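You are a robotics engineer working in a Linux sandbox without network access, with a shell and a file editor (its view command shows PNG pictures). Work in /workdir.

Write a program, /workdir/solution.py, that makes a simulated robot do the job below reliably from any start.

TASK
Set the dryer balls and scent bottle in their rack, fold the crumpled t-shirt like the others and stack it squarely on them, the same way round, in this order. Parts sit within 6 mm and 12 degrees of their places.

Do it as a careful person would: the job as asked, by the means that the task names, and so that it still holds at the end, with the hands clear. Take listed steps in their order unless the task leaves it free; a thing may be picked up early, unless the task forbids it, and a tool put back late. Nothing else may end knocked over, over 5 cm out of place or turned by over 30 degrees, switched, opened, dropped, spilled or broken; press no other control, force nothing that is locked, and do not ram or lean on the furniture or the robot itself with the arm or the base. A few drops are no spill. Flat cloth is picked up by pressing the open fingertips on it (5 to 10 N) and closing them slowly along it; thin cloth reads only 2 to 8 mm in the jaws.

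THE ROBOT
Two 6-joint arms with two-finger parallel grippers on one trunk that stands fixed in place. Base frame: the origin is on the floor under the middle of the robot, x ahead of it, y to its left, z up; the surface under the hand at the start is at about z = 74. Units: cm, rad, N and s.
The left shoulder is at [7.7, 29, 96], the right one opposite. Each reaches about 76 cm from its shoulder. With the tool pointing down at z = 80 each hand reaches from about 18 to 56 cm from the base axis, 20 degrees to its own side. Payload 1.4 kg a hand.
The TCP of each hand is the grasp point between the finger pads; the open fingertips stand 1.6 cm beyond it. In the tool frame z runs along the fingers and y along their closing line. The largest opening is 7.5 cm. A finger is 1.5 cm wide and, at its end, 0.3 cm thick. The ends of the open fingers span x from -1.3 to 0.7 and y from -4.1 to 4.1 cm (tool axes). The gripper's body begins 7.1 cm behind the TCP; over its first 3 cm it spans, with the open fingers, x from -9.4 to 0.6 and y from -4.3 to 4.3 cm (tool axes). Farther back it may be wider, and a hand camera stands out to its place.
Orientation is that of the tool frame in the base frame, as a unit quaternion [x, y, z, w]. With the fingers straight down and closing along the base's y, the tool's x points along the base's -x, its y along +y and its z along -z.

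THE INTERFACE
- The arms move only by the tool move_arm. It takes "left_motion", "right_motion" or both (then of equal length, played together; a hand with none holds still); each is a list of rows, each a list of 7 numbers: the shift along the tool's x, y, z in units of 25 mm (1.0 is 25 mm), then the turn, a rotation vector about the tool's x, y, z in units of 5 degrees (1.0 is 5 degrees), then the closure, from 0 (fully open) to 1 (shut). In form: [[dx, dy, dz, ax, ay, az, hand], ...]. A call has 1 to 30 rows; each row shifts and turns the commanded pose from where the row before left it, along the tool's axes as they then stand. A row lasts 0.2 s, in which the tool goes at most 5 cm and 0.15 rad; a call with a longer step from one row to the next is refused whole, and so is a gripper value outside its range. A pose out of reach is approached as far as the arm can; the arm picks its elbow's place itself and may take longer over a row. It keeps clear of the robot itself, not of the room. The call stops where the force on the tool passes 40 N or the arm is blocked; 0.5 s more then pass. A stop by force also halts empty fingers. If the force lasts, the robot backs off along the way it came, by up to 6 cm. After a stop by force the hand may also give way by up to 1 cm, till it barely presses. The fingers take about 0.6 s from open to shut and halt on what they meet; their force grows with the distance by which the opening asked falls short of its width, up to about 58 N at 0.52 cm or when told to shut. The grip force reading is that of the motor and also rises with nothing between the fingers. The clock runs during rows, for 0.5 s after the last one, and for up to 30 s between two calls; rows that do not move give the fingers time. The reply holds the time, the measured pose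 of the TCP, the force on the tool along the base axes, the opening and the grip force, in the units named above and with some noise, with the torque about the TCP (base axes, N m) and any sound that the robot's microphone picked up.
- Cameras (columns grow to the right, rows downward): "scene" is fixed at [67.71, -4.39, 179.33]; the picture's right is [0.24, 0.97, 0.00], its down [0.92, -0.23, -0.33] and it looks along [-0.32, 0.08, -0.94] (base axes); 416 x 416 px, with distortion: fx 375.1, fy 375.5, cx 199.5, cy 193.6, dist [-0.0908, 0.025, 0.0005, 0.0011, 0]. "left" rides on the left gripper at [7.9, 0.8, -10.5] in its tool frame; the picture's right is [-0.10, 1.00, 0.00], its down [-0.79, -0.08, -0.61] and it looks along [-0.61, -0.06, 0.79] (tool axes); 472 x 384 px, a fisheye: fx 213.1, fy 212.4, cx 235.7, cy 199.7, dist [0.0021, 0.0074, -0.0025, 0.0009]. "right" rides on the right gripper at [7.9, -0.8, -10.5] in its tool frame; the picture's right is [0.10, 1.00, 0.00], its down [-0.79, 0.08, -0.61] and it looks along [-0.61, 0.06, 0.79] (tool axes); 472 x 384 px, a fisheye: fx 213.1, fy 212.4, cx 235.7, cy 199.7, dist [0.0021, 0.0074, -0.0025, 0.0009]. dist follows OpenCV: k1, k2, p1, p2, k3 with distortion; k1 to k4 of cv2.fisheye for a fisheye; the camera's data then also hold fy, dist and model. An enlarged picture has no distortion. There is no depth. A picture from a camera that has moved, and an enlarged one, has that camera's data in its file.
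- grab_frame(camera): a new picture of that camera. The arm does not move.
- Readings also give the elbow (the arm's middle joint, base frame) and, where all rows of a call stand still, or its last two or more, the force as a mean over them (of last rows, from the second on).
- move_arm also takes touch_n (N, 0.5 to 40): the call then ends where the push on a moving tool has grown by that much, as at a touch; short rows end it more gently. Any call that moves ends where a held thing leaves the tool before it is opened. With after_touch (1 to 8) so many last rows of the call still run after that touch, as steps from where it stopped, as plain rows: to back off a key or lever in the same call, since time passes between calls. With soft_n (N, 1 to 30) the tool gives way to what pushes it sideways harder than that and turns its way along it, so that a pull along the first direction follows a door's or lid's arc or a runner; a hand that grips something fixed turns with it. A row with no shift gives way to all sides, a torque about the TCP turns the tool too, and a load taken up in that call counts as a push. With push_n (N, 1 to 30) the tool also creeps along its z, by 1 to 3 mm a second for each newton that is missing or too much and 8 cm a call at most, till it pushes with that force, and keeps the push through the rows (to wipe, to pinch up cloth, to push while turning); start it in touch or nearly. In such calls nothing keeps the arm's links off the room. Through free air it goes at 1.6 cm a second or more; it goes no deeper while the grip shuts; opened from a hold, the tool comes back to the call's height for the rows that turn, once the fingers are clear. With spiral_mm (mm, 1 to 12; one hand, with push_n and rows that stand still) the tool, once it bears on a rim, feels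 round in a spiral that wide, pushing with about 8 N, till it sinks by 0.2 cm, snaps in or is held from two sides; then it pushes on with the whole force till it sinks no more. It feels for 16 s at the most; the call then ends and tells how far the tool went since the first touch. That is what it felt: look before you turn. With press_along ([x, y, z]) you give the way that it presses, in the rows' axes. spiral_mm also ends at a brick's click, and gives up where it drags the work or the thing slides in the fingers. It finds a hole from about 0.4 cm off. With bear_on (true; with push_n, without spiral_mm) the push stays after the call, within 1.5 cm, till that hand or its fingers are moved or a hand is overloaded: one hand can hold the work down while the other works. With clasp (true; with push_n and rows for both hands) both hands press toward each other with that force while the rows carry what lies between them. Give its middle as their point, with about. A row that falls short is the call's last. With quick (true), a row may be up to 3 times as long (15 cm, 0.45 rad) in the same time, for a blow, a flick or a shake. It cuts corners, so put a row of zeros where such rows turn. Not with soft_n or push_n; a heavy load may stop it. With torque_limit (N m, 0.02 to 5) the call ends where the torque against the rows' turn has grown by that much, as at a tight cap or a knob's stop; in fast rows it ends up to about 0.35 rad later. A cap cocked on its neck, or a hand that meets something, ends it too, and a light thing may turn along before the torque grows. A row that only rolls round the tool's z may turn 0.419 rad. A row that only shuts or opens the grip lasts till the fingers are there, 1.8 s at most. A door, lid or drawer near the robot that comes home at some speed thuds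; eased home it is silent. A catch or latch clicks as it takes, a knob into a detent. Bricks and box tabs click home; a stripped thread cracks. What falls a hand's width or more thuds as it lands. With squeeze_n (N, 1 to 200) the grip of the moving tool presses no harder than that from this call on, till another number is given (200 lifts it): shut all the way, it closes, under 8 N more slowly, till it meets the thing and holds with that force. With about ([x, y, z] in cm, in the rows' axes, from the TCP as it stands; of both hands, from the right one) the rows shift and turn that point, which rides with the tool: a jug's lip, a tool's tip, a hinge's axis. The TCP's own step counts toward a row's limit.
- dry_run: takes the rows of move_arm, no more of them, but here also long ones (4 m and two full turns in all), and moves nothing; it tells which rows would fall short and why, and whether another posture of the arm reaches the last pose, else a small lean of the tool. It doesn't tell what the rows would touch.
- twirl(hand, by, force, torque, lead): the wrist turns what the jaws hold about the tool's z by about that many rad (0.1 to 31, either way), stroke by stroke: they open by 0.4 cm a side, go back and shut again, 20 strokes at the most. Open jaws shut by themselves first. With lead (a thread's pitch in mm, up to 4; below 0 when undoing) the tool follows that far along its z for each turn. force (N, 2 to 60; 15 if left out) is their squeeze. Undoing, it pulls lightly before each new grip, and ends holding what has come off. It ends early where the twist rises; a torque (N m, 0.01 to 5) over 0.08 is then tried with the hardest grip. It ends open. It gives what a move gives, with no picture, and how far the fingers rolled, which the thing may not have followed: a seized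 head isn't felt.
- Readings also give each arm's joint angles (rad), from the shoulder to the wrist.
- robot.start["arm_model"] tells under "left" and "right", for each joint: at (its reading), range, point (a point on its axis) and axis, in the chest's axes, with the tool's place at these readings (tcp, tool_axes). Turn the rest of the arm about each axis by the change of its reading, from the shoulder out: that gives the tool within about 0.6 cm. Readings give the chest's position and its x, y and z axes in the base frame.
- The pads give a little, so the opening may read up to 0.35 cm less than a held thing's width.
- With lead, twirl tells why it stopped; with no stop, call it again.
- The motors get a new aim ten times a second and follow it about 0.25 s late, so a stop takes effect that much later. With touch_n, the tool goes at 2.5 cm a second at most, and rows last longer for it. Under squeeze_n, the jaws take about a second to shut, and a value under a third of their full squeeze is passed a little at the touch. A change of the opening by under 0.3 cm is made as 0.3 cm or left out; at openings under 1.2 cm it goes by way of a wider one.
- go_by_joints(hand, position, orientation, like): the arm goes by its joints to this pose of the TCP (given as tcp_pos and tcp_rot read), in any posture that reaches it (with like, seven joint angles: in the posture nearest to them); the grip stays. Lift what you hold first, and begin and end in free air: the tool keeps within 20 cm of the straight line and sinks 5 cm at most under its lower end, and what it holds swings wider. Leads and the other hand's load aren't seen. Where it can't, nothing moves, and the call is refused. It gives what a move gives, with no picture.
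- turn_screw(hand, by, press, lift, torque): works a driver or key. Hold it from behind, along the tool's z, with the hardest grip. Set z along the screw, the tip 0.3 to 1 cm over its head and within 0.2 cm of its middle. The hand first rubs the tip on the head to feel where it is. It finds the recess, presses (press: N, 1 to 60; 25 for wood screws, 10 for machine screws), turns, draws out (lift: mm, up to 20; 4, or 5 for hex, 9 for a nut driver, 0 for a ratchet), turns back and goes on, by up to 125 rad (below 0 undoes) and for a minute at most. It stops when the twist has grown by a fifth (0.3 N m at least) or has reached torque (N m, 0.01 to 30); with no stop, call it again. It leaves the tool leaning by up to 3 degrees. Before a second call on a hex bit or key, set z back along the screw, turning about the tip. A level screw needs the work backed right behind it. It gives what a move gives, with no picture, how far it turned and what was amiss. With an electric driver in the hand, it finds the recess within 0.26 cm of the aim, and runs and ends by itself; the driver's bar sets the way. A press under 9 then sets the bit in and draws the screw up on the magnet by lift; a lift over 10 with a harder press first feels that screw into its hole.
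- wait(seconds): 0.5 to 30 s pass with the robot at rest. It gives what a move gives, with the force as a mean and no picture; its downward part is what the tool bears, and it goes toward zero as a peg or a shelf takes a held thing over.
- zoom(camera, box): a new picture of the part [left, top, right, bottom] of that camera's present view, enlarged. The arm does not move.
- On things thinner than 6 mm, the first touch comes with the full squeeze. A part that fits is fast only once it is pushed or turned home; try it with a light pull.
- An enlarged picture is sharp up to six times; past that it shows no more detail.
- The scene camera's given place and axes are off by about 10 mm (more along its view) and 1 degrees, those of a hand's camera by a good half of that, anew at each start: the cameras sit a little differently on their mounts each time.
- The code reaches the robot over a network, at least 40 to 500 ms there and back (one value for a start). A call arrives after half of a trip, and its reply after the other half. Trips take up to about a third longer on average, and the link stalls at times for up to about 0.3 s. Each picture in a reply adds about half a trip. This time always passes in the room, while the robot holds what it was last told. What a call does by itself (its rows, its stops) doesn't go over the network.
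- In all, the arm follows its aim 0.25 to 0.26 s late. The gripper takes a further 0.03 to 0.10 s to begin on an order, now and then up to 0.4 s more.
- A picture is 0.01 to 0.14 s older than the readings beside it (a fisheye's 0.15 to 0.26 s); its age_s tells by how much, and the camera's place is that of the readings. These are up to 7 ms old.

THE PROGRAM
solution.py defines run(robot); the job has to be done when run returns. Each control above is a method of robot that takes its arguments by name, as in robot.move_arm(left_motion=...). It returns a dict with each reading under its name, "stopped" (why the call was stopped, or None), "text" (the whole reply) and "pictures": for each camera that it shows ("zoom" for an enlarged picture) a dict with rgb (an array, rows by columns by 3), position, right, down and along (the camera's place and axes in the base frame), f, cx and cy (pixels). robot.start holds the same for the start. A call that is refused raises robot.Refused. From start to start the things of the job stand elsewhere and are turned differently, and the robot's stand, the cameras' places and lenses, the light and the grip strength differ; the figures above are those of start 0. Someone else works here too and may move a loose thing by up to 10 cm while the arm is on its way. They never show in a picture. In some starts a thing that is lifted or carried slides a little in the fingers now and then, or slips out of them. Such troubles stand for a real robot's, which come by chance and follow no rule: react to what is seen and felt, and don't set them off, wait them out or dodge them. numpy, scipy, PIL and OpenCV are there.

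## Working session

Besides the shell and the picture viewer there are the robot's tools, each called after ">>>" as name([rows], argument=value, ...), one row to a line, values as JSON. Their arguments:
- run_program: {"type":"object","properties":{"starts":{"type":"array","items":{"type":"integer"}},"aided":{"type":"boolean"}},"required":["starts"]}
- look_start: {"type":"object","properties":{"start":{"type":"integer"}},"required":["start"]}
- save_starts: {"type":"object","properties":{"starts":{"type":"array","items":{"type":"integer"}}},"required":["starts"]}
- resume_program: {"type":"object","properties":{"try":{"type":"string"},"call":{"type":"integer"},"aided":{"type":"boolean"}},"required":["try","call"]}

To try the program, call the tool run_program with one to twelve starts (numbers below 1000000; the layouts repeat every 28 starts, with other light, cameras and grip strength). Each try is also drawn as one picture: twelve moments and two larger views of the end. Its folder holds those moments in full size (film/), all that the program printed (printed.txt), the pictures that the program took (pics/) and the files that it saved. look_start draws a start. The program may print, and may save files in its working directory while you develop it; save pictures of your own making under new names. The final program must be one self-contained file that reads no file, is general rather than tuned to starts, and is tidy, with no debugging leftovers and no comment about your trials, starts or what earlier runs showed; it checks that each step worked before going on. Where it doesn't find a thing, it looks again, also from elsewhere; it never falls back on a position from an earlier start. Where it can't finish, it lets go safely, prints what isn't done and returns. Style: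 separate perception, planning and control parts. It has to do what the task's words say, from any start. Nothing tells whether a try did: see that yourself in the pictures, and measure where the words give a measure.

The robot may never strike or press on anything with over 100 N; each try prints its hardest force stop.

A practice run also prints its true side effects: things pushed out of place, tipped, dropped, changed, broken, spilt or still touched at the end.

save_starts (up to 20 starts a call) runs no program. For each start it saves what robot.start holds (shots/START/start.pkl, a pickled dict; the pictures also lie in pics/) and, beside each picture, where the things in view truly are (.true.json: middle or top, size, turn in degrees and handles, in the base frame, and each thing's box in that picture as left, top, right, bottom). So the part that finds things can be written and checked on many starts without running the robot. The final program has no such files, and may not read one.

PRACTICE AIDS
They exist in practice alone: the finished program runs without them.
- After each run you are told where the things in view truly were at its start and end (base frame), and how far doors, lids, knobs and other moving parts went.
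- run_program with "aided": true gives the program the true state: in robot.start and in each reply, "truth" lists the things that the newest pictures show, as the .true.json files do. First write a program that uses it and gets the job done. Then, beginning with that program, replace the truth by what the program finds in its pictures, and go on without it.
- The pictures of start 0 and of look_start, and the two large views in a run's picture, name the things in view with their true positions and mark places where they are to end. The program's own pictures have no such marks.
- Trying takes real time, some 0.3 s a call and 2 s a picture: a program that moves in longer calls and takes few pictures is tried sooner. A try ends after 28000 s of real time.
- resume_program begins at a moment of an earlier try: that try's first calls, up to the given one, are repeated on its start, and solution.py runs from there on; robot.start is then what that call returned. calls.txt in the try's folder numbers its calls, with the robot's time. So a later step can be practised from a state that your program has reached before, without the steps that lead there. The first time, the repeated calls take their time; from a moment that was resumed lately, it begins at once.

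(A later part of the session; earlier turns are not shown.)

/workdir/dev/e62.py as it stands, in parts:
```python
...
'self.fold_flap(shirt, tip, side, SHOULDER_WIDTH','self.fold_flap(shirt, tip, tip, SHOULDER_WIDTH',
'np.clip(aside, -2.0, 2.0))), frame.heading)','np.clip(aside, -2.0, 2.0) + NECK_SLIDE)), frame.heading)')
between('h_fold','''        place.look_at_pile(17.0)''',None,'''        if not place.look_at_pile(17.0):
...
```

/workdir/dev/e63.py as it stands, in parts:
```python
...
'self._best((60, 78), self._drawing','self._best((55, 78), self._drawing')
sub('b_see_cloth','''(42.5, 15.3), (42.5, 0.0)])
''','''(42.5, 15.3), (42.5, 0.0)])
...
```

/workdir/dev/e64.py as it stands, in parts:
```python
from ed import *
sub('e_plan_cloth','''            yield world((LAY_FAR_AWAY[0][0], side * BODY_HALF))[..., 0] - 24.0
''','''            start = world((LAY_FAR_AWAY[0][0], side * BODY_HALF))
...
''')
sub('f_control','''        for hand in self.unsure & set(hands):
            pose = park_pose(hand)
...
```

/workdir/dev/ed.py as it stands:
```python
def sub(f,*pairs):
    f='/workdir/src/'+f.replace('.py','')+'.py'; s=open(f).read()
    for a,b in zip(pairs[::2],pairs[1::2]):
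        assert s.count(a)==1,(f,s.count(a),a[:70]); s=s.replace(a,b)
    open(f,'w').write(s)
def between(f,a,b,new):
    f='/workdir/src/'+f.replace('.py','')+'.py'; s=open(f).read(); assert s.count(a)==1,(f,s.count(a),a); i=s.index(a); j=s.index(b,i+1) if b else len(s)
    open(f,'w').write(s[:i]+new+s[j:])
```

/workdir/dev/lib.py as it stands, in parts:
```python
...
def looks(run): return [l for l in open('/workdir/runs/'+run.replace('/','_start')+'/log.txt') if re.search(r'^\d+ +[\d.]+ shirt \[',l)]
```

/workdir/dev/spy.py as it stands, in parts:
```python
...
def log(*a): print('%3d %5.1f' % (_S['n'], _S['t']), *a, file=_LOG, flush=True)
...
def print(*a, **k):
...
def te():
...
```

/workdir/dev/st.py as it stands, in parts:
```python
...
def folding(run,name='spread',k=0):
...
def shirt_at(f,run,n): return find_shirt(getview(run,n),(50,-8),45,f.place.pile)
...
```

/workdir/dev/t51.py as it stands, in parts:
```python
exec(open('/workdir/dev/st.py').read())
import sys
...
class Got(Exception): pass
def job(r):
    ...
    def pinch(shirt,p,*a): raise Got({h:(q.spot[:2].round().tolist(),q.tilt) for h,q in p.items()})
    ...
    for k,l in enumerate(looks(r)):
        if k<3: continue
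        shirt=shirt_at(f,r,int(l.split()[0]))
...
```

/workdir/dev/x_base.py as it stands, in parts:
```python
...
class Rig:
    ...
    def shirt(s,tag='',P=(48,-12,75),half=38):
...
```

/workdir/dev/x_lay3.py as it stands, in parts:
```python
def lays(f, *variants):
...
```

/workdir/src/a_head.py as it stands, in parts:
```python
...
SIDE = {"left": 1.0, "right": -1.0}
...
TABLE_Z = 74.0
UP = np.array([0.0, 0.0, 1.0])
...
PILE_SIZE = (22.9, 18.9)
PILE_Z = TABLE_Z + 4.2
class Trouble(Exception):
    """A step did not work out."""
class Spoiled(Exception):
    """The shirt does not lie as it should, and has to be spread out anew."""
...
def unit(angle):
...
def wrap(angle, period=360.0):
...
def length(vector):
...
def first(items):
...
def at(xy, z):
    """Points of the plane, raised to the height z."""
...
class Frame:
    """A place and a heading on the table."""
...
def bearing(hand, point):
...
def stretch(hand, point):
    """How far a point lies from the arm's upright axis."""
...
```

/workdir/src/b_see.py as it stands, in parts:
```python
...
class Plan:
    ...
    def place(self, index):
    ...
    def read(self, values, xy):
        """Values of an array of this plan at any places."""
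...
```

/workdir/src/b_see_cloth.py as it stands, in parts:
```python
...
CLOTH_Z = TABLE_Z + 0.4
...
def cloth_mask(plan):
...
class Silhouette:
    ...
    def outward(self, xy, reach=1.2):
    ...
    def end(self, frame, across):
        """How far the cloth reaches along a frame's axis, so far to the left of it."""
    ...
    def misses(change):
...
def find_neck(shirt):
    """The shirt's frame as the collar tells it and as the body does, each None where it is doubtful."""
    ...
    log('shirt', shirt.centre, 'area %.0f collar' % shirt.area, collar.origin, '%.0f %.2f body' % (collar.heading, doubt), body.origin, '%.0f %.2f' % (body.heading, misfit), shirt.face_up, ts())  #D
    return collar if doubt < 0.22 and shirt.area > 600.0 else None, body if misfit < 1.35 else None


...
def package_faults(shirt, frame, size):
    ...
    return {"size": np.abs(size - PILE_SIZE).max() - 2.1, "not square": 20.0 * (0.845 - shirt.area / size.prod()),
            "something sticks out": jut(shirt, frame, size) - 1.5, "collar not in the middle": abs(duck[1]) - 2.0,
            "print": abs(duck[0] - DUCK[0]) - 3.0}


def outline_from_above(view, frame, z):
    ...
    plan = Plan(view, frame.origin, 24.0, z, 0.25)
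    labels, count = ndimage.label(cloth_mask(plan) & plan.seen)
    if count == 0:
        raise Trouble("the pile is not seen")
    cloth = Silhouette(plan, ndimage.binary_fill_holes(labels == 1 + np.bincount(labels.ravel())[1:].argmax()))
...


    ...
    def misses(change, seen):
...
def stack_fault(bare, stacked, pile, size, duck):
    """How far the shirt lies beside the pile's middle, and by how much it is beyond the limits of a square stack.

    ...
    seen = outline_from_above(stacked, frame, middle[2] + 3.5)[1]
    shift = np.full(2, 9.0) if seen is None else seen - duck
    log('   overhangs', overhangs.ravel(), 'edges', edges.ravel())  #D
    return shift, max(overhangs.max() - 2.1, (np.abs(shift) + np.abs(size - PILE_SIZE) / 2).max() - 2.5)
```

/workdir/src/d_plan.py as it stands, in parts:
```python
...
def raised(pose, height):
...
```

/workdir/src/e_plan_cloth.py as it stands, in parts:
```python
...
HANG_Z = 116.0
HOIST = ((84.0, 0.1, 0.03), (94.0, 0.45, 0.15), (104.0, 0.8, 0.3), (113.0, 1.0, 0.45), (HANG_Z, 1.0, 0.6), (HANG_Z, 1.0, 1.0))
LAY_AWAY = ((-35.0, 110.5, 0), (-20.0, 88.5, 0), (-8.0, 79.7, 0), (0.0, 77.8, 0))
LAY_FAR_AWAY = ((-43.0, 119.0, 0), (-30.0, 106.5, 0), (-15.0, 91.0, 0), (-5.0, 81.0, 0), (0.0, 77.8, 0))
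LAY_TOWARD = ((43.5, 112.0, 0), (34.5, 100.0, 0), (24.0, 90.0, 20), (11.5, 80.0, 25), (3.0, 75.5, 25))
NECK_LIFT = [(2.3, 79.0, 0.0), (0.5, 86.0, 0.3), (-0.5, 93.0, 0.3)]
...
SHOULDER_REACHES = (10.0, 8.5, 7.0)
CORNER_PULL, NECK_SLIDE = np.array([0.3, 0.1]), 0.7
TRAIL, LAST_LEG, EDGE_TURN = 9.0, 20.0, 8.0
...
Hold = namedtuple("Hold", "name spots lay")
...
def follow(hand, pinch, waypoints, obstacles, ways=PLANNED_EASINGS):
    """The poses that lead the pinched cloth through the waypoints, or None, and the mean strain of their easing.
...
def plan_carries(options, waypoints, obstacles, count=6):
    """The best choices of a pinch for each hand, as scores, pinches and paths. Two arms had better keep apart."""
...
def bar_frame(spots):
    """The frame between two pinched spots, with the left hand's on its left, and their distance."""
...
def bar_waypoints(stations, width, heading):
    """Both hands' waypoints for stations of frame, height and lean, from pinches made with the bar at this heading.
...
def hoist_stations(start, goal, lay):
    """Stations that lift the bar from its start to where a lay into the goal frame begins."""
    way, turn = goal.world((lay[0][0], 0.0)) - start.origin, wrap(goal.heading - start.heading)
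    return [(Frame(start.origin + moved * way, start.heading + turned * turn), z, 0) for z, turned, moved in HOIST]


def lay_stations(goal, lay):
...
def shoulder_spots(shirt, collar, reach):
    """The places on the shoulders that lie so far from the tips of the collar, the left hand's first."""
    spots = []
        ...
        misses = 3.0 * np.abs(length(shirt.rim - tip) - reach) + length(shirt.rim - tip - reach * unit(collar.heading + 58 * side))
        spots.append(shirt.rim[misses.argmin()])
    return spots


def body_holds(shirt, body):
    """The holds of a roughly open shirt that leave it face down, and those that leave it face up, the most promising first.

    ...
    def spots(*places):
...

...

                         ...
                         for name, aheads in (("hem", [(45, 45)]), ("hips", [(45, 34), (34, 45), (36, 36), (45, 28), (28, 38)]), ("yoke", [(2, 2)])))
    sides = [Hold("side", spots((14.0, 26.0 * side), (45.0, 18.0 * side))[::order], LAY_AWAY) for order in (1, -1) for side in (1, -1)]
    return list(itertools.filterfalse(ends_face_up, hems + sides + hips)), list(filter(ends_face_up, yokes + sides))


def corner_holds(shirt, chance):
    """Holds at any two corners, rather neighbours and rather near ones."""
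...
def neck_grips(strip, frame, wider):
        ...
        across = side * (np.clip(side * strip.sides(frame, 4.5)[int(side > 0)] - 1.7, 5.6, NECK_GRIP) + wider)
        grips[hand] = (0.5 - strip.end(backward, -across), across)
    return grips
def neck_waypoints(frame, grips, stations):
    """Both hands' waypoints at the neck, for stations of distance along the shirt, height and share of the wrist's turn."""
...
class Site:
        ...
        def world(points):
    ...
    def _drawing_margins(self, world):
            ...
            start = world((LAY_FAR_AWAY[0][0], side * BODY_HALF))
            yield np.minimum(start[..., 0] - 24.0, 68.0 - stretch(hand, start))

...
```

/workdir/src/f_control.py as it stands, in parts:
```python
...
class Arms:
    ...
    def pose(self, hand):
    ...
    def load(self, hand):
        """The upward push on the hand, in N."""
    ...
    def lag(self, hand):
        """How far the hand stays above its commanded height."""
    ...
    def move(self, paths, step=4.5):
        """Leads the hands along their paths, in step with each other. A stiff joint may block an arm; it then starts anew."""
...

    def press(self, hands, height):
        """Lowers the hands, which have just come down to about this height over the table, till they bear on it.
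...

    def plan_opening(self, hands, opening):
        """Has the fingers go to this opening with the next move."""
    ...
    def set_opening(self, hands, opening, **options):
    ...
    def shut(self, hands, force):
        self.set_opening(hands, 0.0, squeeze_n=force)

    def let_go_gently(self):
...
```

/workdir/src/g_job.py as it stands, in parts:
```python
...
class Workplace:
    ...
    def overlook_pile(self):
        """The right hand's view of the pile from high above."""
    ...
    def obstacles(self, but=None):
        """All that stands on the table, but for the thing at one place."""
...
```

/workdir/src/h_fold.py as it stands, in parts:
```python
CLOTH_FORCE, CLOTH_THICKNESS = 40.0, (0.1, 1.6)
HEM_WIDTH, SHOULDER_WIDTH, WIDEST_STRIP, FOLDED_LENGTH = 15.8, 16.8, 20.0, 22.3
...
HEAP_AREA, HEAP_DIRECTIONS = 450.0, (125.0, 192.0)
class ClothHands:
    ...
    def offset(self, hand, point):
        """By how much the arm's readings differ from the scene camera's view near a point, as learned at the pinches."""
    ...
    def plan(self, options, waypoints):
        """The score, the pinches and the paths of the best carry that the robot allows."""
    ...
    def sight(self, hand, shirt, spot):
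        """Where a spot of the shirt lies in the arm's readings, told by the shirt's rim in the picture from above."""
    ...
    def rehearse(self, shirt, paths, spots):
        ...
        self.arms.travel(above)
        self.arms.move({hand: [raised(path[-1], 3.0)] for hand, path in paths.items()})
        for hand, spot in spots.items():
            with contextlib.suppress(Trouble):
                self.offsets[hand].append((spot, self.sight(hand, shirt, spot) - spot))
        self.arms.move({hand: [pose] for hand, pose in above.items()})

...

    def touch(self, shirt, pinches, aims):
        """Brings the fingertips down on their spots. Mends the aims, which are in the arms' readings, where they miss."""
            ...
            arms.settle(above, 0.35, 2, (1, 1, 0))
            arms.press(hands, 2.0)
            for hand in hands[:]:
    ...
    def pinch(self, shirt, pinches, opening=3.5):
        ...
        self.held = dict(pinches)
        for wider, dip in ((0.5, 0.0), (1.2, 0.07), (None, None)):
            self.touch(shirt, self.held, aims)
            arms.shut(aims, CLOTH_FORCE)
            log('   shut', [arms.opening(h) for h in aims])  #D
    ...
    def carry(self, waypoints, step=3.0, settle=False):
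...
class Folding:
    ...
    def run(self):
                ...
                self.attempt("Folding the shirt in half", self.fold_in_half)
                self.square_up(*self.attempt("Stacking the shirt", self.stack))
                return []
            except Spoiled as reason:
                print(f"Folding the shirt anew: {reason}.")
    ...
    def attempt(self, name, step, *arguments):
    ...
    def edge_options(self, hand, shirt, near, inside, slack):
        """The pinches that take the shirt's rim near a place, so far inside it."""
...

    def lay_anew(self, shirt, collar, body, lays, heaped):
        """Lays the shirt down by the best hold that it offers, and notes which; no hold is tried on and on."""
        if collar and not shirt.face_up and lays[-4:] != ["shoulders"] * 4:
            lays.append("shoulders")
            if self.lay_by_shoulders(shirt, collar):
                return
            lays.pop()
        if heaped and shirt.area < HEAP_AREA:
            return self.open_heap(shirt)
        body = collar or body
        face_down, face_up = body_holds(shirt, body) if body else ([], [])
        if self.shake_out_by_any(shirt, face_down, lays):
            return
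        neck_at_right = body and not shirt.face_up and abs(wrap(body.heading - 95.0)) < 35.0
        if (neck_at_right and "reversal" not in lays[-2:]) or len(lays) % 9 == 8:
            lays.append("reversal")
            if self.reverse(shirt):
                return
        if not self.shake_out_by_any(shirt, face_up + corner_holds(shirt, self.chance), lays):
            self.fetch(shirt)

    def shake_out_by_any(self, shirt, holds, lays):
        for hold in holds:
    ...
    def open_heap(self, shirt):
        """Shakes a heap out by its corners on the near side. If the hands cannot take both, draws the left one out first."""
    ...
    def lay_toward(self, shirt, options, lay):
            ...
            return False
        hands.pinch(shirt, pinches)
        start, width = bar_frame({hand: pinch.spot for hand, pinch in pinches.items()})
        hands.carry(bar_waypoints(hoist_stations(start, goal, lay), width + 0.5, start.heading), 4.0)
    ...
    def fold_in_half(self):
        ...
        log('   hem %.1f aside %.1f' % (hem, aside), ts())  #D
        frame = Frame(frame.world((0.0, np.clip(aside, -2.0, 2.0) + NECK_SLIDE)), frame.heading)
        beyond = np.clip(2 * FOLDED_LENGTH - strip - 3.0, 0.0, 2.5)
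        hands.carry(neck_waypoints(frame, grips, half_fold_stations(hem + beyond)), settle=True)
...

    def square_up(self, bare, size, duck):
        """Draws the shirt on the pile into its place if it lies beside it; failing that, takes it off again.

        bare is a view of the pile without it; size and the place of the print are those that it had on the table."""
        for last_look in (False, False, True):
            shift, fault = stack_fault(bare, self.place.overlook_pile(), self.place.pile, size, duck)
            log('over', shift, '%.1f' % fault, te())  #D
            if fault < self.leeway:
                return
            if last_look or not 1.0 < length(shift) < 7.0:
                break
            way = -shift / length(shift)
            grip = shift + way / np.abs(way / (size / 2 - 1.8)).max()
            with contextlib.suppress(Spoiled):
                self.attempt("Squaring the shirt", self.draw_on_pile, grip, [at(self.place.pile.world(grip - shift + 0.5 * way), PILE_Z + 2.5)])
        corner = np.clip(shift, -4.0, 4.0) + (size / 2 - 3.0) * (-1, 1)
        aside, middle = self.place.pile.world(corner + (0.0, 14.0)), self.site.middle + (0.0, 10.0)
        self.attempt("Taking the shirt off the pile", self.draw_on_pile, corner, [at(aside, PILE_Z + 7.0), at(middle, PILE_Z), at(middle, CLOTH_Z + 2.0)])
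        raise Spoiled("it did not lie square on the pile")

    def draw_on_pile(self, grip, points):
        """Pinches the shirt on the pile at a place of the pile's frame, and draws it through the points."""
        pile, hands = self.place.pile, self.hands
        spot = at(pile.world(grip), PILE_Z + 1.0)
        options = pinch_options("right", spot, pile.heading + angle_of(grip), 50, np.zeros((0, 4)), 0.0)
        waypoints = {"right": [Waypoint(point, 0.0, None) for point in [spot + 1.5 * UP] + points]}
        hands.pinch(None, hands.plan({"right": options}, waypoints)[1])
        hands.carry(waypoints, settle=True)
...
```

```bash
cd /workdir/dev; cp -r ../src /tmp/src061; cat > /tmp/e1.py <<'E'
import sys; sys.path.insert(0,'/workdir/dev')
from ed import *
between('f_control','    def press(self, hands, height):','    def plan_opening(', '''    def press(self, hands, height, most):
        """Lowers the hands, which have just come down to about this height over the table, till they bear on it, by most N or so.

        A far arm is softer, so it takes longer steps, and its hand would slide outward."""
        stretches = {hand: stretch(hand, self.aim[hand].pos) for hand in hands}
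        self.shift({hand: at(np.interp(far, (45.0, 66.0), (0.0, -0.8)) * unit(bearing(hand, self.aim[hand].pos)),
                             np.interp(far, (36.0, 48.0), (0.35, -0.3)) - height) for hand, far in stretches.items()}, 0.6)
        full = {hand: np.interp(far, (30.0, 40.0, 54.0), (0.5, 0.7, 1.1)) for hand, far in stretches.items()}
        steps = dict(full)
        story = {hand: ['%.1f/%.0f' % (self.lag(hand), self.load(hand))] for hand in hands}  #D
        for _ in range(7):
            before = {hand: self.pose(hand).pos[2] for hand in steps}
            self.shift({hand: -step * UP for hand, step in steps.items()}, 1.2)
            sinks = {hand: before[hand] - self.pose(hand).pos[2] > 0.45 * step for hand, step in steps.items()}
            for hand in steps: story[hand].append('%.1f/%.0f%s' % (self.lag(hand), self.load(hand), 's' * int(sinks[hand])))  #D
            lacks = {hand: max(1.55 * full[hand] - self.lag(hand), 0.5 * sinks[hand]) for hand in steps
                     if self.load(hand) < most + 3.0 * sinks[hand]}
            steps = {hand: np.clip(lack, 0.3, full[hand]) for hand, lack in lacks.items() if lack > 0.15}
            if not steps:
                break
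        log('   press', {h: 'r%.0f ' % stretches[h] + ' '.join(story[h]) for h in hands})  #D

''')
sub('f_control','''        self.set_opening(hands, 0.0, squeeze_n=force)
''','''        """A stop by force halts the fingers and eases the push, so they are then shut once more."""
        self.set_opening(hands, 0.0, squeeze_n=force)
        if self.reading["stopped"]:
            self.set_opening(hands, 0.0, squeeze_n=force)
''')
sub('h_fold','CLOTH_THICKNESS = 40.0, (0.1, 1.6)','CLOTH_THICKNESS = 40.0, (0.1, 1.3)',
'''        self.arms.move({hand: [raised(path[-1], 3.0)] for hand, path in paths.items()})
        for hand, spot in spots.items():
            with contextlib.suppress(Trouble):
                self.offsets[hand].append((spot, self.sight(hand, shirt, spot) - spot))
''','''        offsets = {hand: [self.offset(hand, spot)] for hand, spot in spots.items()}
        for height in (12.0, 7.0):
            self.arms.move({hand: [raised(path[-1], height)] for hand, path in paths.items()})
            for hand, spot in spots.items():
                with contextlib.suppress(Trouble):
                    offsets[hand].append(self.sight(hand, shirt, spot) - spot)
        for hand, spot in spots.items():
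            self.offsets[hand].append((spot, np.median(offsets[hand], axis=0)))
''',
'def touch(self, shirt, pinches, aims):','def touch(self, shirt, pinches, aims, push):',
'arms.press(hands, 2.0)','arms.press(hands, 2.0, push)',
'''        for wider, dip in ((0.5, 0.0), (1.2, 0.07), (None, None)):
            self.touch(shirt, self.held, aims)
''','''        for push, wider, dip in ((9.0, 0.5, 0.0), (11.0, 1.2, 0.07), (14.0, None, None)):
            self.touch(shirt, self.held, aims, push)
''',
'''        hands.pinch(shirt, pinches)
        hands.carry(neck_waypoints(frame, grips, NECK_LIFT))''','''        hands.pinch(shirt, pinches, 3.9)
        hands.carry(neck_waypoints(frame, grips, NECK_LIFT))''',
'np.clip(aside, -2.0, 2.0) + NECK_SLIDE))','np.clip(aside, -2.0, 2.0)))',
'beyond = np.clip(2 * FOLDED_LENGTH - strip - 3.0, 0.0, 2.5)','beyond = np.clip(2 * FOLDED_LENGTH - strip - 3.2, -0.2, 2.3)',
)
sub('e_plan_cloth','CORNER_PULL, NECK_SLIDE = np.array([0.3, 0.1]), 0.7','CORNER_PULL = np.array([0.3, 0.1])',
'grips[hand] = (0.5 - strip.end(backward, -across), across)','grips[hand] = (0.9 - strip.end(backward, -across), across)',
'''HOIST = ((84.0, 0.1, 0.03), (94.0, 0.45, 0.15), (104.0, 0.8, 0.3), (113.0, 1.0, 0.45), (HANG_Z, 1.0, 0.6), (HANG_Z, 1.0, 1.0))
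''','''HOIST = ((0.24, 0.1, 0.03), (0.48, 0.45, 0.15), (0.71, 0.8, 0.3), (0.93, 1.0, 0.45), (1.0, 1.0, 0.6), (1.0, 1.0, 1.0))
''',
'LAY_FAR_AWAY = ((-43.0, 119.0, 0), (-30.0, 106.5, 0), (-15.0, 91.0, 0), (-5.0, 81.0, 0), (0.0, 77.8, 0))',
'LAY_FAR_AWAY = ((-43.0, 125.0, 0), (-38.0, 119.5, 0), (-25.0, 106.5, 0), (-11.0, 92.0, 0), (-2.5, 81.5, 0), (0.0, 77.8, 0))',
'''    return [(Frame(start.origin + moved * way, start.heading + turned * turn), z, 0) for z, turned, moved in HOIST]''',
'''    rise = max(HANG_Z, lay[0][1]) - TABLE_Z
    return [(Frame(start.origin + moved * way, start.heading + turned * turn), TABLE_Z + risen * rise, 0) for risen, turned, moved in HOIST]''',
'''    """The places on the shoulders that lie so far from the tips of the collar, the left hand's first."""''',
'''    """The places on the shoulders that lie so far from the tips of the collar; the left hand's first, for a lay that ends face down."""''',
'''        spots.append(shirt.rim[misses.argmin()])
    return spots
''','''        spots.append(shirt.rim[misses.argmin()])
    return spots[::-1] if shirt.face_up else spots
''',
'''    sides = [Hold("side", spots((14.0, 26.0 * side), (45.0, 18.0 * side))[::order], LAY_AWAY) for order in (1, -1) for side in (1, -1)]''',
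'''    sides = [Hold("side", spots((14.0, 26.0 * side), (ahead, 18.0 * side))[::order], LAY_AWAY)
             for order in (1, -1) for ahead in (45.0, 35.0) for side in (1, -1)]''',
)
sub('b_see_cloth','''    return collar if doubt < 0.22 and shirt.area > 600.0 else None, body if misfit < 1.35 else None''',
'''    agree = misfit < 1.35 and length(collar.origin - body.origin) < 3.0 and abs(wrap(collar.heading - body.heading)) < 15.0
    return collar if doubt < (0.35 if agree else 0.22) and shirt.area > 600.0 else None, body if misfit < 1.35 else None''',
'abs(duck[1]) - 2.0','abs(duck[1]) - 2.6',
'''    labels, count = ndimage.label(cloth_mask(plan) & plan.seen)
    if count == 0:
        raise Trouble("the pile is not seen")''','''    labels, count = ndimage.label(ndimage.binary_closing(cloth_mask(plan), iterations=2) & plan.seen)
    if count == 0:
        raise Trouble("the pile is not seen")''',
'''    shift = np.full(2, 9.0) if seen is None else seen - duck
    log('   overhangs', overhangs.ravel(), 'edges', edges.ravel())  #D
    return shift, max(overhangs.max() - 2.1, (np.abs(shift) + np.abs(size - PILE_SIZE) / 2).max() - 2.5)
''','''    log('   overhangs', overhangs.ravel(), 'edges', edges.ravel(), 'duck', None if seen is None else seen - duck)  #D
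    recesses = overhangs.max(axis=0) + PILE_SIZE - size
    faults = overhangs.max() - 2.1, recesses.max() - 2.9, 9.0 if seen is None else np.abs(seen - duck).max() - 3.5
    return 0.65 * (overhangs[1] - overhangs[0]), max(faults)
''')
between('h_fold','    def lay_anew(self','    def shake_out_by_any(','''    def lay_anew(self, shirt, collar, body, lays, heaped):
        """Lays the shirt down by the best hold that it offers, and notes which; no hold is tried on and on."""
        if collar and lays[-4:] != ["shoulders"] * 4 and self.lay_by_shoulders(shirt, collar):
            return lays.append("shoulders")
        if heaped and shirt.area < HEAP_AREA:
            return self.open_heap(shirt)
        body = collar or body
        face_down, face_up = body_holds(shirt, body) if body else ([], [])
        if self.shake_out_by_any(shirt, face_down, lays):
            return
        if body and "shoulders" not in lays[-2:] and self.lay_by_shoulders(shirt, body):
            return lays.append("shoulders")
        neck_at_right = body and not shirt.face_up and abs(wrap(body.heading - 95.0)) < 35.0
        if (neck_at_right and "reversal" not in lays[-2:]) or len(lays) % 9 == 8:
            lays.append("reversal")
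            if self.reverse(shirt):
                return
        if not self.shake_out_by_any(shirt, face_up + corner_holds(shirt, self.chance), lays):
            self.fetch(shirt)

''')
between('h_fold','    def square_up(self','    def draw_on_pile(','''    def square_up(self, bare, size, duck):
        """Draws the shirt on the pile into its place if it lies beside it; failing that, takes it off again. Gives what is left undone.

        bare is a view of the pile without it; size and the place of the print are those that it had on the table."""
        pile = self.place.pile
        for last_look in (False, False, True):
            shift, fault = stack_fault(bare, self.place.overlook_pile(), pile, size, duck)
            log('over', shift, '%.1f' % fault, te())  #D
            last_look = last_look or not 0.6 < length(shift) < 6.0
            if fault < self.leeway + 0.3 * last_look:
                return []
            if last_look:
                break
            way = -shift / length(shift)
            grip = shift + way / np.abs(way / (size / 2 - 1.8)).max()
            with contextlib.suppress(Spoiled):
                self.attempt("Squaring the shirt", self.draw_on_pile, grip, [at(pile.world(grip - shift), PILE_Z + 2.5)])
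        corner = np.clip(shift, -4.0, 4.0) + (size / 2 - 2.2) * (-1, 1)
        aside, middle = pile.world(corner + (0.0, 14.0)), self.site.middle + (0.0, 10.0)
        try:
            self.attempt("Taking the shirt off the pile", self.draw_on_pile, corner,
                         [at(aside, PILE_Z + 7.0), at(middle, PILE_Z), at(middle, CLOTH_Z + 2.0)])
        except Spoiled:
            return ["the shirt does not lie square on the pile"]
        raise Spoiled("it did not lie square on the pile")

''')
sub('h_fold','''                self.square_up(*self.attempt("Stacking the shirt", self.stack))
                return []
''','''                return self.square_up(*self.attempt("Stacking the shirt", self.stack))
''',
'''        spot = at(pile.world(grip), PILE_Z + 1.0)
''','''        spot = at(pile.world(grip * (1.0 - 0.1 * self.mishaps)), PILE_Z + 1.0)
''',
'''hands.pinch(None, hands.plan({"right": options}, waypoints)[1])''','''hands.pinch(None, hands.plan({"right": options}, waypoints)[1], 4.0)''')
E
python /tmp/e1.py; grep -n "def on_table" -A5 ../src/b_see.py; cd ..; sed -i 's/if k<3: continue/if k<3 or (len(sys.argv)>1 and int(re.search(r"area (\\d+)",l)[1])<850): continue/' dev/t51.py; (time python dev/t51.py 061/11 061/13 061/15 061/27) > /tmp/t51.txt 2>&1; cat /tmp/t51.txt | cut -c1-170
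```

```text
208:def on_table(table, xy, margin=0.0):
209-    x, y = np.moveaxis(np.asarray(xy)[..., :2], -1, 0)
210-    return (x > table.near + margin) & (x < table.far - margin) & (y < table.left - max(margin, 0.0))
211-
212-
213-def outline_ball(view, guess):
061/11 long site [70. -9.] 5
   5 area 1277 B   10 dn -> [] {'left': ([33.0, -0.0], 0), 'right': ([39.0, -27.0], 0)} 7s
   6 area  946 -      dn -> ['corners'] {'left': ([32.0, -1.0], 12), 'right': ([34.0, -31.0], 0)} 8s
   7 area 1214 C   -9 dn -> [] {'left': ([33.0, 4.0], 0), 'right': ([35.0, -24.0], 0)} 3s
   8 area 1171 -      up -> ['corners'] {'left': ([30.0, -22.0], 38), 'right': ([38.0, -32.0], 0)} 6s
   9 area  933 C  122 dn -> ['reversal'] {'right': ([33.0, -29.0], 0)} 27s
  11 area 1186 C    4 up -> ['side'] {'left': ([60.0, 0.0], 38), 'right': ([37.0, 3.0], 38)} 1s
  13 area  959 -      dn -> ['corners'] {'left': ([32.0, 1.0], 0), 'right': ([34.0, -28.0], 0)} 9s
  14 area 1388 C    4 dn -> [] {'left': ([35.0, -2.0], 0), 'right': ([40.0, -27.0], 0)} 3s
  15 area 1142 B  179 up -> ['corners'] {'left': ([40.0, 1.0], 0), 'right': ([44.0, -30.0], 0)} 50s
  16 area 1277 B    5 dn -> ['side'] {'left': ([36.0, 2.0], 38), 'right': ([60.0, 3.0], 38)} 1s
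  17 area 1370 C   83 up -> ['side'] {'left': ([39.0, 9.0], 0), 'right': ([30.0, -20.0], 0)} 2s
  18 area 1351 C   87 dn -> ['reversal'] {'right': ([42.0, -34.0], 38)} 6s
  19 area 1250 B   83 dn -> ['reversal'] {'right': ([38.0, -35.0], 0)} 1s
061/13 long site [ 71.5 -10.5] 10
   3 area 1325 B  -79 dn -> [] {'left': ([67.0, 8.0], 41), 'right': ([43.0, 1.0], 31)} 1s
   4 area 1145 C  -60 up -> ['side'] {'left': ([38.0, -21.0], 31), 'right': ([49.0, -34.0], 0)} 1s
   5 area  924 -      dn -> ['corners'] {'left': ([47.0, 4.0], 12), 'right': ([35.0, -0.0], 38)} 2s
   6 area 1071 -      up -> ['corners'] {'left': ([42.0, -1.0], 12), 'right': ([38.0, -24.0], 0)} 2s
   7 area 1149 B   17 dn -> [] {'left': ([36.0, -7.0], 0), 'right': ([47.0, -33.0], 0)} 2s
   8 area  977 -      up -> [] {'right': ([42.0, -7.0], 0)} 1s
   9 area  965 -      up -> ['corners'] {'left': ([53.0, 10.0], 0), 'right': ([66.0, -16.0], 41)} 5s
  10 area 1094 B -171 up -> ['corners'] {'left': ([40.0, -6.0], 0), 'right': ([46.0, -35.0], 0)} 50s
  11 area 1165 B    9 dn -> [] {'left': ([40.0, -2.0], 0), 'right': ([44.0, -29.0], 0)} 3s
  12 area 1035 -      up -> ['corners'] {'left': ([42.0, -6.0], 0), 'right': ([49.0, -35.0], 0)} 9s
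  13 area 1108 B    8 dn -> [] {'left': ([39.0, -2.0], 0), 'right': ([43.0, -29.0], 0)} 3s
  14 area 1023 -      up -> ['corners'] {'left': ([44.0, -3.0], 12), 'right': ([48.0, -32.0], 0)} 2s
  15 area 1128 B   10 dn -> [] {'left': ([38.0, -2.0], 0), 'right': ([43.0, -28.0], 0)} 3s
  16 area 1135 B    9 up -> ['corners'] {'left': ([38.0, -3.0], 0), 'right': ([41.0, -30.0], 0)} 10s
  17 area 1105 B   10 dn -> [] {'left': ([38.0, -3.0], 0), 'right': ([45.0, -29.0], 0)} 3s
  18 area  971 -      up -> ['corners'] {'left': ([43.0, -7.0], 0), 'right': ([50.0, -35.0], 0)} 9s
  19 area 1085 B   14 dn -> [] {'left': ([37.0, -4.0], 0), 'right': ([45.0, -28.0], 0)} 3s
  21 area 1166 B   14 up -> ['corners'] {'left': ([32.0, -9.0], 0), 'right': ([45.0, -33.0], 0)} 14s
  22 area 1179 B    2 dn -> [] {'left': ([36.0, -2.0], 0), 'right': ([34.0, -30.0], 0)} 6s
  23 area 1242 B    2 dn -> [] {'left': ([42.0, 3.0], 0), 'right': ([41.0, -24.0], 0)} 3s
  24 area 1206 B -171 up -> ['side'] {'left': ([59.0, 10.0], 24), 'right': ([39.0, -3.0], 24)} 8s
  25 area 1337 B   11 dn -> [] {'left': ([37.0, -4.0], 0), 'right': ([41.0, -30.0], 0)} 4s
  26 area 1238 B    8 dn -> [] {'left': ([42.0, -1.0], 0), 'right': ([45.0, -28.0], 0)} 4s
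061/15 long site [ 71.5 -10.5] 10
   5 area 1043 -      dn -> ['corners'] {'left': ([38.0, -2.0], 0), 'right': ([38.0, -26.0], 0)} 9s
   6 area 1201 B  154 up -> ['hem'] {'left': ([45.0, -1.0], 12), 'right': ([35.0, -20.0], 0)} 2s
   7 area 1093 B   10 dn -> [] {'left': ([41.0, -2.0], 0), 'right': ([44.0, -28.0], 0)} 3s
   8 area 1087 -      up -> ['corners'] {'left': ([39.0, -2.0], 0), 'right': ([47.0, -29.0], 0)} 9s
   9 area 1172 B   10 dn -> [] {'left': ([40.0, -3.0], 0), 'right': ([44.0, -29.0], 0)} 3s
  10 area 1174 B -175 up -> ['side'] {'left': ([66.0, 9.0], 38), 'right': ([40.0, 0.0], 24)} 8s
  11 area 1271 C   13 dn -> [] {'left': ([38.0, -3.0], 0), 'right': ([42.0, -29.0], 0)} 3s
  13 area 1019 -      dn -> ['corners'] {'left': ([36.0, -3.0], 12), 'right': ([42.0, -33.0], 0)} 2s
  14 area 1438 C    4 up -> ['corners'] {'left': ([33.0, -9.0], 12), 'right': ([33.0, -19.0], 0)} 4s
  15 area  900 C -170 dn -> ['side'] {'left': ([54.0, -1.0], 24), 'right': ([33.0, -8.0], 24)} 9s
  16 area 1062 C  -62 up -> ['side'] {'left': ([38.0, -16.0], 24), 'right': ([48.0, -35.0], 0)} 2s
  17 area 1270 B  -69 dn -> [] {'left': ([58.0, 1.0], 31), 'right': ([31.0, -6.0], 12)} 2s
  18 area 1123 B  -81 up -> ['side'] {'left': ([32.0, -16.0], 12), 'right': ([41.0, -35.0], 0)} 3s
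  19 area 1180 B  -77 dn -> [] {'left': ([65.0, 4.0], 41), 'right': ([42.0, 2.0], 38)} 1s
061/27 long site [70. -9.] 5
   5 area 1215 B   94 dn -> ['reversal'] {'right': ([53.0, -34.0], 0)} 1s
   7 area  989 -      dn -> ['corners'] {'left': ([46.0, 9.0], 24), 'right': ([45.0, -1.0], 0)} 9s
   8 area 1234 C  -71 up -> ['side'] {'left': ([29.0, -10.0], 12), 'right': ([40.0, -33.0], 0)} 2s
   9 area 1332 B  -70 dn -> [] {'left': ([59.0, 5.0], 31), 'right': ([33.0, -4.0], 24)} 2s
  10 area 1194 -      dn -> ['corners'] {'left': ([62.0, 8.0], 31), 'right': ([37.0, 2.0], 31)} 5s
  11 area 1216 B  -76 dn -> [] {'left': ([60.0, 7.0], 31), 'right': ([33.0, -1.0], 24)} 1s
  13 area 1315 C   89 dn -> ['reversal'] {'right': ([58.0, -34.0], 12)} 1s
  14 area 1338 C   82 up -> ['side'] {'left': ([38.0, 5.0], 0), 'right': ([32.0, -19.0], 0)} 5s
  15 area 1157 C   73 dn -> ['reversal'] {'right': ([56.0, -39.0], 12)} 1s
  17 area 1214 B -149 dn -> ['side'] {'left': ([53.0, 8.0], 0), 'right': ([35.0, -9.0], 12)} 3s
  18 area 1202 C    6 up -> ['corners'] {'left': ([37.0, 1.0], 0), 'right': ([33.0, -23.0], 0)} 9s
  19 area  948 -      dn -> ['corners'] {'left': ([43.0, -2.0], 0), 'right': ([34.0, -20.0], 0)} 8s
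  20 area 1082 -      up -> ['corners'] {'left': ([38.0, 5.0], 12), 'right': ([32.0, -8.0], -31)} 7s
  23 area 1006 C  -44 dn -> [] {'left': ([54.0, 2.0], 24), 'right': ([35.0, -17.0], 12)} 2s
  24 area 1470 C   10 dn -> [] {'left': ([28.0, -4.0], 0), 'right': ([33.0, -32.0], 0)} 2s

real	3m57.750s
user	7m21.424s
sys	0m1.558s
```

```bash
cd /workdir; cat > dev/t58.py <<'E'
exec(open('/workdir/dev/st.py').read())
import sys
r,k=sys.argv[1],int(sys.argv[2])
f=folding(r); f.mishaps=0
shirt=shirt_at(f,r,int(looks(r)[k].split()[0])); collar,body=find_neck(shirt)
hold=[h for h in sum(body_holds(shirt,body),[]) if h.name=='hem']
for h in hold:
    options = {hand: f.edge_options(hand, shirt, spot, 0.9, 50) for hand, spot in zip(SIDE, h.spots)}
    print(h.spots,[len(o) for o in options.values()])
    if not all(options.values()): continue
    start, apart = bar_frame({hand: options[hand][0].spot for hand in SIDE})
    if abs(wrap(start.heading))>115: continue
    for goal in f.site.for_lay[LAY_FAR_AWAY][:3]:
        stations = hoist_stations(start, goal, h.lay) + lay_stations(goal, h.lay)
        widths=[apart]*6+[max(apart,31.6)]*len(h.lay)
        for hand in SIDE:
            W=[bar_waypoints([s], w, start.heading)[hand][0] for s,w in zip(stations,widths)]
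            p=max(options[hand],key=first)
            print(goal.origin,hand,int(p.yaw),p.tilt,' '.join('%s:%s'%(w.point.round().astype(int),'%.0f'%follow(hand,p,[w],np.zeros((0,4)))[1]) for w in W))
        t=time.time(); W={hand:[bar_waypoints([s], w, start.heading)[hand][0] for s,w in zip(stations,widths)] for hand in SIDE}
        P=plan_carries(options,W,f.place.obstacles()); print(len(P),[round(min(map(arm_gap,*p[2].values())),1) for p in P],'%.1fs'%(time.time()-t))
E
python dev/t58.py 061/11 15 | cut -c1-260
```

```text
[array([39.43,  1.57]), array([ 41.2 , -26.77])] [142, 145]
[70. -9.] left 47 0 [40  1 86]:0 [38  1 98]:0 [ 36   1 110]:16 [ 34   1 121]:32 [ 32   1 125]:40 [ 26   1 125]:inf [ 26   3 125]:inf [ 31   3 120]:36 [ 44   5 106]:20 [58  6 92]:24 [66  7 82]:32 [69  7 78]:40
[70. -9.] right -70 0 [ 42 -26  86]:0 [ 40 -26  98]:0 [ 38 -26 110]:24 [ 36 -26 121]:44 [ 34 -26 125]:52 [ 28 -26 125]:92 [ 29 -28 125]:inf [ 34 -28 120]:40 [ 46 -27 106]:20 [ 60 -26  92]:20 [ 69 -25  82]:28 [ 71 -25  78]:36
0 [] 1.8s
[ 68.5 -12. ] left 47 0 [40  1 86]:0 [38  1 98]:0 [ 36   1 110]:16 [ 34   1 121]:36 [ 32   1 125]:40 [ 25   2 125]:inf [ 26   4 125]:inf [ 30   4 120]:36 [ 44   4 106]:20 [58  4 92]:24 [66  4 82]:36 [68  4 78]:40
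[ 68.5 -12. ] right -70 0 [ 41 -26  86]:0 [ 39 -26  98]:0 [ 37 -26 110]:20 [ 34 -26 121]:44 [ 32 -26 125]:52 [ 26 -26 125]:inf [ 26 -28 125]:inf [ 30 -28 120]:44 [ 44 -28 106]:16 [ 58 -28  92]:12 [ 66 -28  82]:24 [ 68 -28  78]:28
0 [] 1.9s
[70. -6.] left 47 0 [40  1 86]:0 [37  1 98]:0 [ 35   1 110]:16 [ 33   0 121]:32 [ 31   0 125]:36 [ 25   0 125]:inf [ 25   2 125]:inf [ 30   3 120]:36 [ 43   5 106]:20 [56  8 92]:20 [65  9 82]:28 [67 10 78]:32
[70. -6.] right -70 0 [ 42 -26  86]:0 [ 41 -27  98]:0 [ 39 -27 110]:24 [ 37 -27 121]:44 [ 35 -27 125]:52 [ 30 -27 125]:92 [ 30 -29 125]:52 [ 35 -28 120]:40 [ 48 -26 106]:20 [ 62 -23  92]:24 [ 70 -22  82]:36 [ 73 -22  78]:40
0 [] 1.8s
```

```bash
cd /workdir/dev; cat > /tmp/e2.py <<'E'
import sys; sys.path.insert(0,'/workdir/dev')
from ed import *
sub('e_plan_cloth','((-43.0, 125.0, 0), (-38.0, 119.5, 0), (-25.0, 106.5, 0), (-11.0, 92.0, 0), (-2.5, 81.5, 0), (0.0, 77.8, 0))',
'((-37.5, 124.5, 0), (-35.0, 120.0, 0), (-21.0, 106.5, 0), (-6.5, 91.5, 0), (-1.0, 83.0, 0), (0.0, 77.8, 0))',
'np.minimum(start[..., 0] - 24.0, 68.0','np.minimum(start[..., 0] - 29.0, 68.0')
E
python /tmp/e2.py; cd ..; python dev/t58.py 061/11 15 | cut -c1-260;  python dev/t58.py 061/13 10 | cut -c1-260
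```

```text
[array([39.43,  1.57]), array([ 41.2 , -26.77])] [142, 145]
[70. -9.] left 47 0 [40  1 86]:0 [39  1 98]:0 [ 37   1 110]:16 [ 36   1 121]:32 [ 35   1 124]:40 [ 31   1 124]:36 [ 31   3 124]:44 [ 34   4 120]:40 [ 48   5 106]:24 [62  6 92]:32 [68  7 83]:36 [69  7 78]:40
[70. -9.] right -70 0 [ 42 -26  86]:0 [ 41 -26  98]:0 [ 40 -26 110]:20 [ 38 -26 121]:44 [ 37 -26 124]:48 [ 34 -26 124]:48 [ 34 -28 124]:48 [ 37 -28 120]:40 [ 50 -27 106]:20 [ 65 -25  92]:28 [ 70 -25  83]:36 [ 71 -25  78]:36
6 [np.float64(11.9), np.float64(11.4), np.float64(11.1), np.float64(10.4), np.float64(13.9), np.float64(13.1)] 2.4s
[ 68.5 -12. ] left 47 0 [40  1 86]:0 [39  1 98]:0 [ 38   1 110]:16 [ 37   1 121]:36 [ 35   1 124]:40 [ 31   2 124]:40 [ 31   4 124]:48 [ 34   4 120]:40 [ 48   4 106]:24 [62  4 92]:32 [68  4 83]:40 [68  4 78]:40
[ 68.5 -12. ] right -70 0 [ 42 -26  86]:0 [ 40 -26  98]:0 [ 38 -26 110]:20 [ 37 -26 121]:40 [ 35 -26 124]:48 [ 31 -26 124]:52 [ 31 -28 124]:52 [ 34 -28 120]:40 [ 48 -28 106]:20 [ 62 -28  92]:20 [ 68 -28  83]:28 [ 68 -28  78]:28
6 [np.float64(11.9), np.float64(10.4), np.float64(13.6), np.float64(12.0), np.float64(11.2), np.float64(15.9)] 2.2s
[68.5 -9. ] left 47 0 [40  1 86]:0 [40  2 98]:0 [ 39   3 110]:20 [ 38   4 121]:36 [ 36   5 124]:44 [ 32   8 124]:40 [ 33  10 124]:48 [ 35  10 120]:40 [ 49   9 106]:24 [63  7 92]:36 [69  7 83]:40 [70  7 78]:44
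[68.5 -9. ] right -70 0 [ 42 -26  86]:0 [ 40 -25  98]:0 [ 37 -24 110]:20 [ 35 -23 121]:40 [ 34 -22 124]:44 [ 30 -19 124]:44 [ 30 -21 124]:48 [ 32 -22 120]:40 [ 46 -23 106]:16 [ 61 -24  92]:16 [ 66 -25  83]:24 [ 67 -25  78]:24
6 [np.float64(11.9), np.float64(10.4), np.float64(13.6), np.float64(12.0), np.float64(12.6), np.float64(8.8)] 2.1s
[array([38.95, -7.74]), array([ 44.96, -35.29])] [112, 125]
[ 70. -12.] left 253 0 [40 -8 86]:0 [39 -8 98]:8 [ 37  -7 110]:24 [ 36  -7 121]:40 [ 35  -6 124]:48 [ 31  -5 124]:44 [ 30  -3 124]:92 [ 33  -3 120]:44 [ 47   0 106]:28 [61  2 92]:32 [66  3 83]:36 [67  4 78]:36
[ 70. -12.] right -49 0 [ 45 -35  86]:0 [ 44 -34  98]:8 [ 42 -34 110]:28 [ 41 -34 121]:48 [ 39 -33 124]:52 [ 35 -32 124]:56 [ 36 -34 124]:52 [ 38 -34 120]:44 [ 52 -31 106]:24 [ 66 -29  92]:32 [ 72 -28  83]:40 [ 73 -28  78]:40
6 [np.float64(11.1), np.float64(9.8), np.float64(8.6), np.float64(12.9), np.float64(10.3), np.float64(9.6)] 2.6s
[ 70. -15.] left 253 0 [39 -8 86]:0 [38 -9 98]:8 [ 37  -9 110]:24 [ 35 -10 121]:44 [ 34 -10 124]:52 [ 30 -11 124]:52 [ 30  -9 124]:96 [ 32  -9 120]:48 [ 46  -5 106]:36 [60 -1 92]:32 [65  0 83]:36 [66  0 78]:36
[ 70. -15.] right -49 0 [ 45 -35  86]:0 [ 45 -35  98]:12 [ 43 -36 110]:28 [ 42 -36 121]:48 [ 41 -37 124]:56 [ 37 -38 124]:56 [ 38 -40 124]:52 [ 40 -39 120]:44 [ 54 -36 106]:28 [ 68 -32  92]:36 [ 73 -31  83]:44 [ 74 -30  78]:44
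6 [np.float64(8.3), np.float64(11.0), np.float64(8.8), np.float64(8.1), np.float64(11.5), np.float64(8.3)] 2.9s
[71.5 -9. ] left 253 0 [40 -8 86]:0 [39 -7 98]:8 [ 38  -6 110]:24 [ 37  -5 121]:40 [ 35  -4 124]:48 [ 32  -2 124]:44 [ 32   0 124]:70 [ 34   0 120]:44 [ 48   3 106]:28 [62  5 92]:32 [68  6 83]:36 [69  7 78]:36
[71.5 -9. ] right -49 0 [ 45 -35  86]:0 [ 44 -34  98]:8 [ 43 -33 110]:28 [ 41 -32 121]:48 [ 40 -31 124]:52 [ 37 -29 124]:52 [ 37 -31 124]:52 [ 40 -31 120]:44 [ 54 -28 106]:28 [ 68 -26  92]:36 [ 73 -25  83]:44 [ 74 -25  78]:44
6 [np.float64(8.3), np.float64(9.8), np.float64(8.8), np.float64(9.6), np.float64(9.6), np.float64(12.2)] 3.1s
```

```bash
cd /workdir; python dev/t58.py 061/11 17 | cut -c1-260 | head -9;  python dev/t58.py 061/27 14 | cut -c1-260 | head -9; python dev/sv.py 061/11:17,18,19 061/27:13,14,15 n=6
```

```text
[array([68.54,  4.77]), array([38.49, 10.01])] [0, 59]
[array([66.76,  5.51]), array([37.21,  6.03])] [2, 64]
[70. -9.] left -17 41 [65  7 86]:48 [60 12 98]:40 [ 50  14 110]:28 [ 42  11 121]:36 [ 39   9 124]:40 [ 31   2 124]:54 [ 31   3 124]:62 [ 34   4 120]:36 [ 48   5 106]:20 [62  6 92]:28 [68  7 83]:32 [69  7 78]:32
[70. -9.] right 48 0 [37  3 86]:0 [39 -7 98]:0 [ 43 -14 110]:16 [ 45 -17 121]:54 [ 42 -19 124]:62 [ 34 -26 124]:84 [ 34 -28 124]:inf [ 37 -28 120]:76 [ 50 -27 106]:56 [ 65 -25  92]:56 [ 70 -25  83]:64 [ 71 -25  78]:64
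4 [np.float64(1.4), np.float64(-0.6), np.float64(0.2), np.float64(-1.8)] 1.3s
[70. -6.] left -17 41 [65  7 86]:48 [59 12 98]:40 [ 49  14 110]:24 [ 41  11 121]:32 [ 38   8 124]:36 [ 31   1 124]:54 [ 30   3 124]:62 [ 33   3 120]:54 [ 47   6 106]:20 [61  8 92]:20 [66  9 83]:28 [67 10 78]:28
[70. -6.] right 48 0 [37  2 86]:0 [39 -7 98]:0 [ 44 -14 110]:16 [ 46 -17 121]:58 [ 43 -19 124]:80 [ 36 -26 124]:84 [ 36 -28 124]:95 [ 38 -28 120]:72 [ 52 -25 106]:60 [ 66 -23  92]:inf [ 72 -22  83]:inf [ 73 -22  78]:inf
6 [np.float64(0.0), np.float64(-0.5), np.float64(-0.5), np.float64(0.4), np.float64(0.6), np.float64(0.0)] 1.2s
[ 70. -12.] left -17 41 [65  7 86]:48 [59 11 98]:40 [ 49  12 110]:24 [ 41   8 121]:32 [ 38   5 124]:36 [ 31  -5 124]:72 [ 30  -3 124]:80 [ 33  -3 120]:54 [ 47   0 106]:20 [61  2 92]:24 [66  3 83]:32 [67  4 78]:32
[ 70. -12.] right 48 0 [37  2 86]:0 [39 -8 98]:0 [ 44 -16 110]:16 [ 46 -19 121]:76 [ 43 -23 124]:80 [ 36 -32 124]:inf [ 36 -34 124]:inf [ 38 -34 120]:inf [ 52 -31 106]:inf [ 66 -29  92]:inf [ 72 -28  83]:inf [ 73 -28  78]:inf
```

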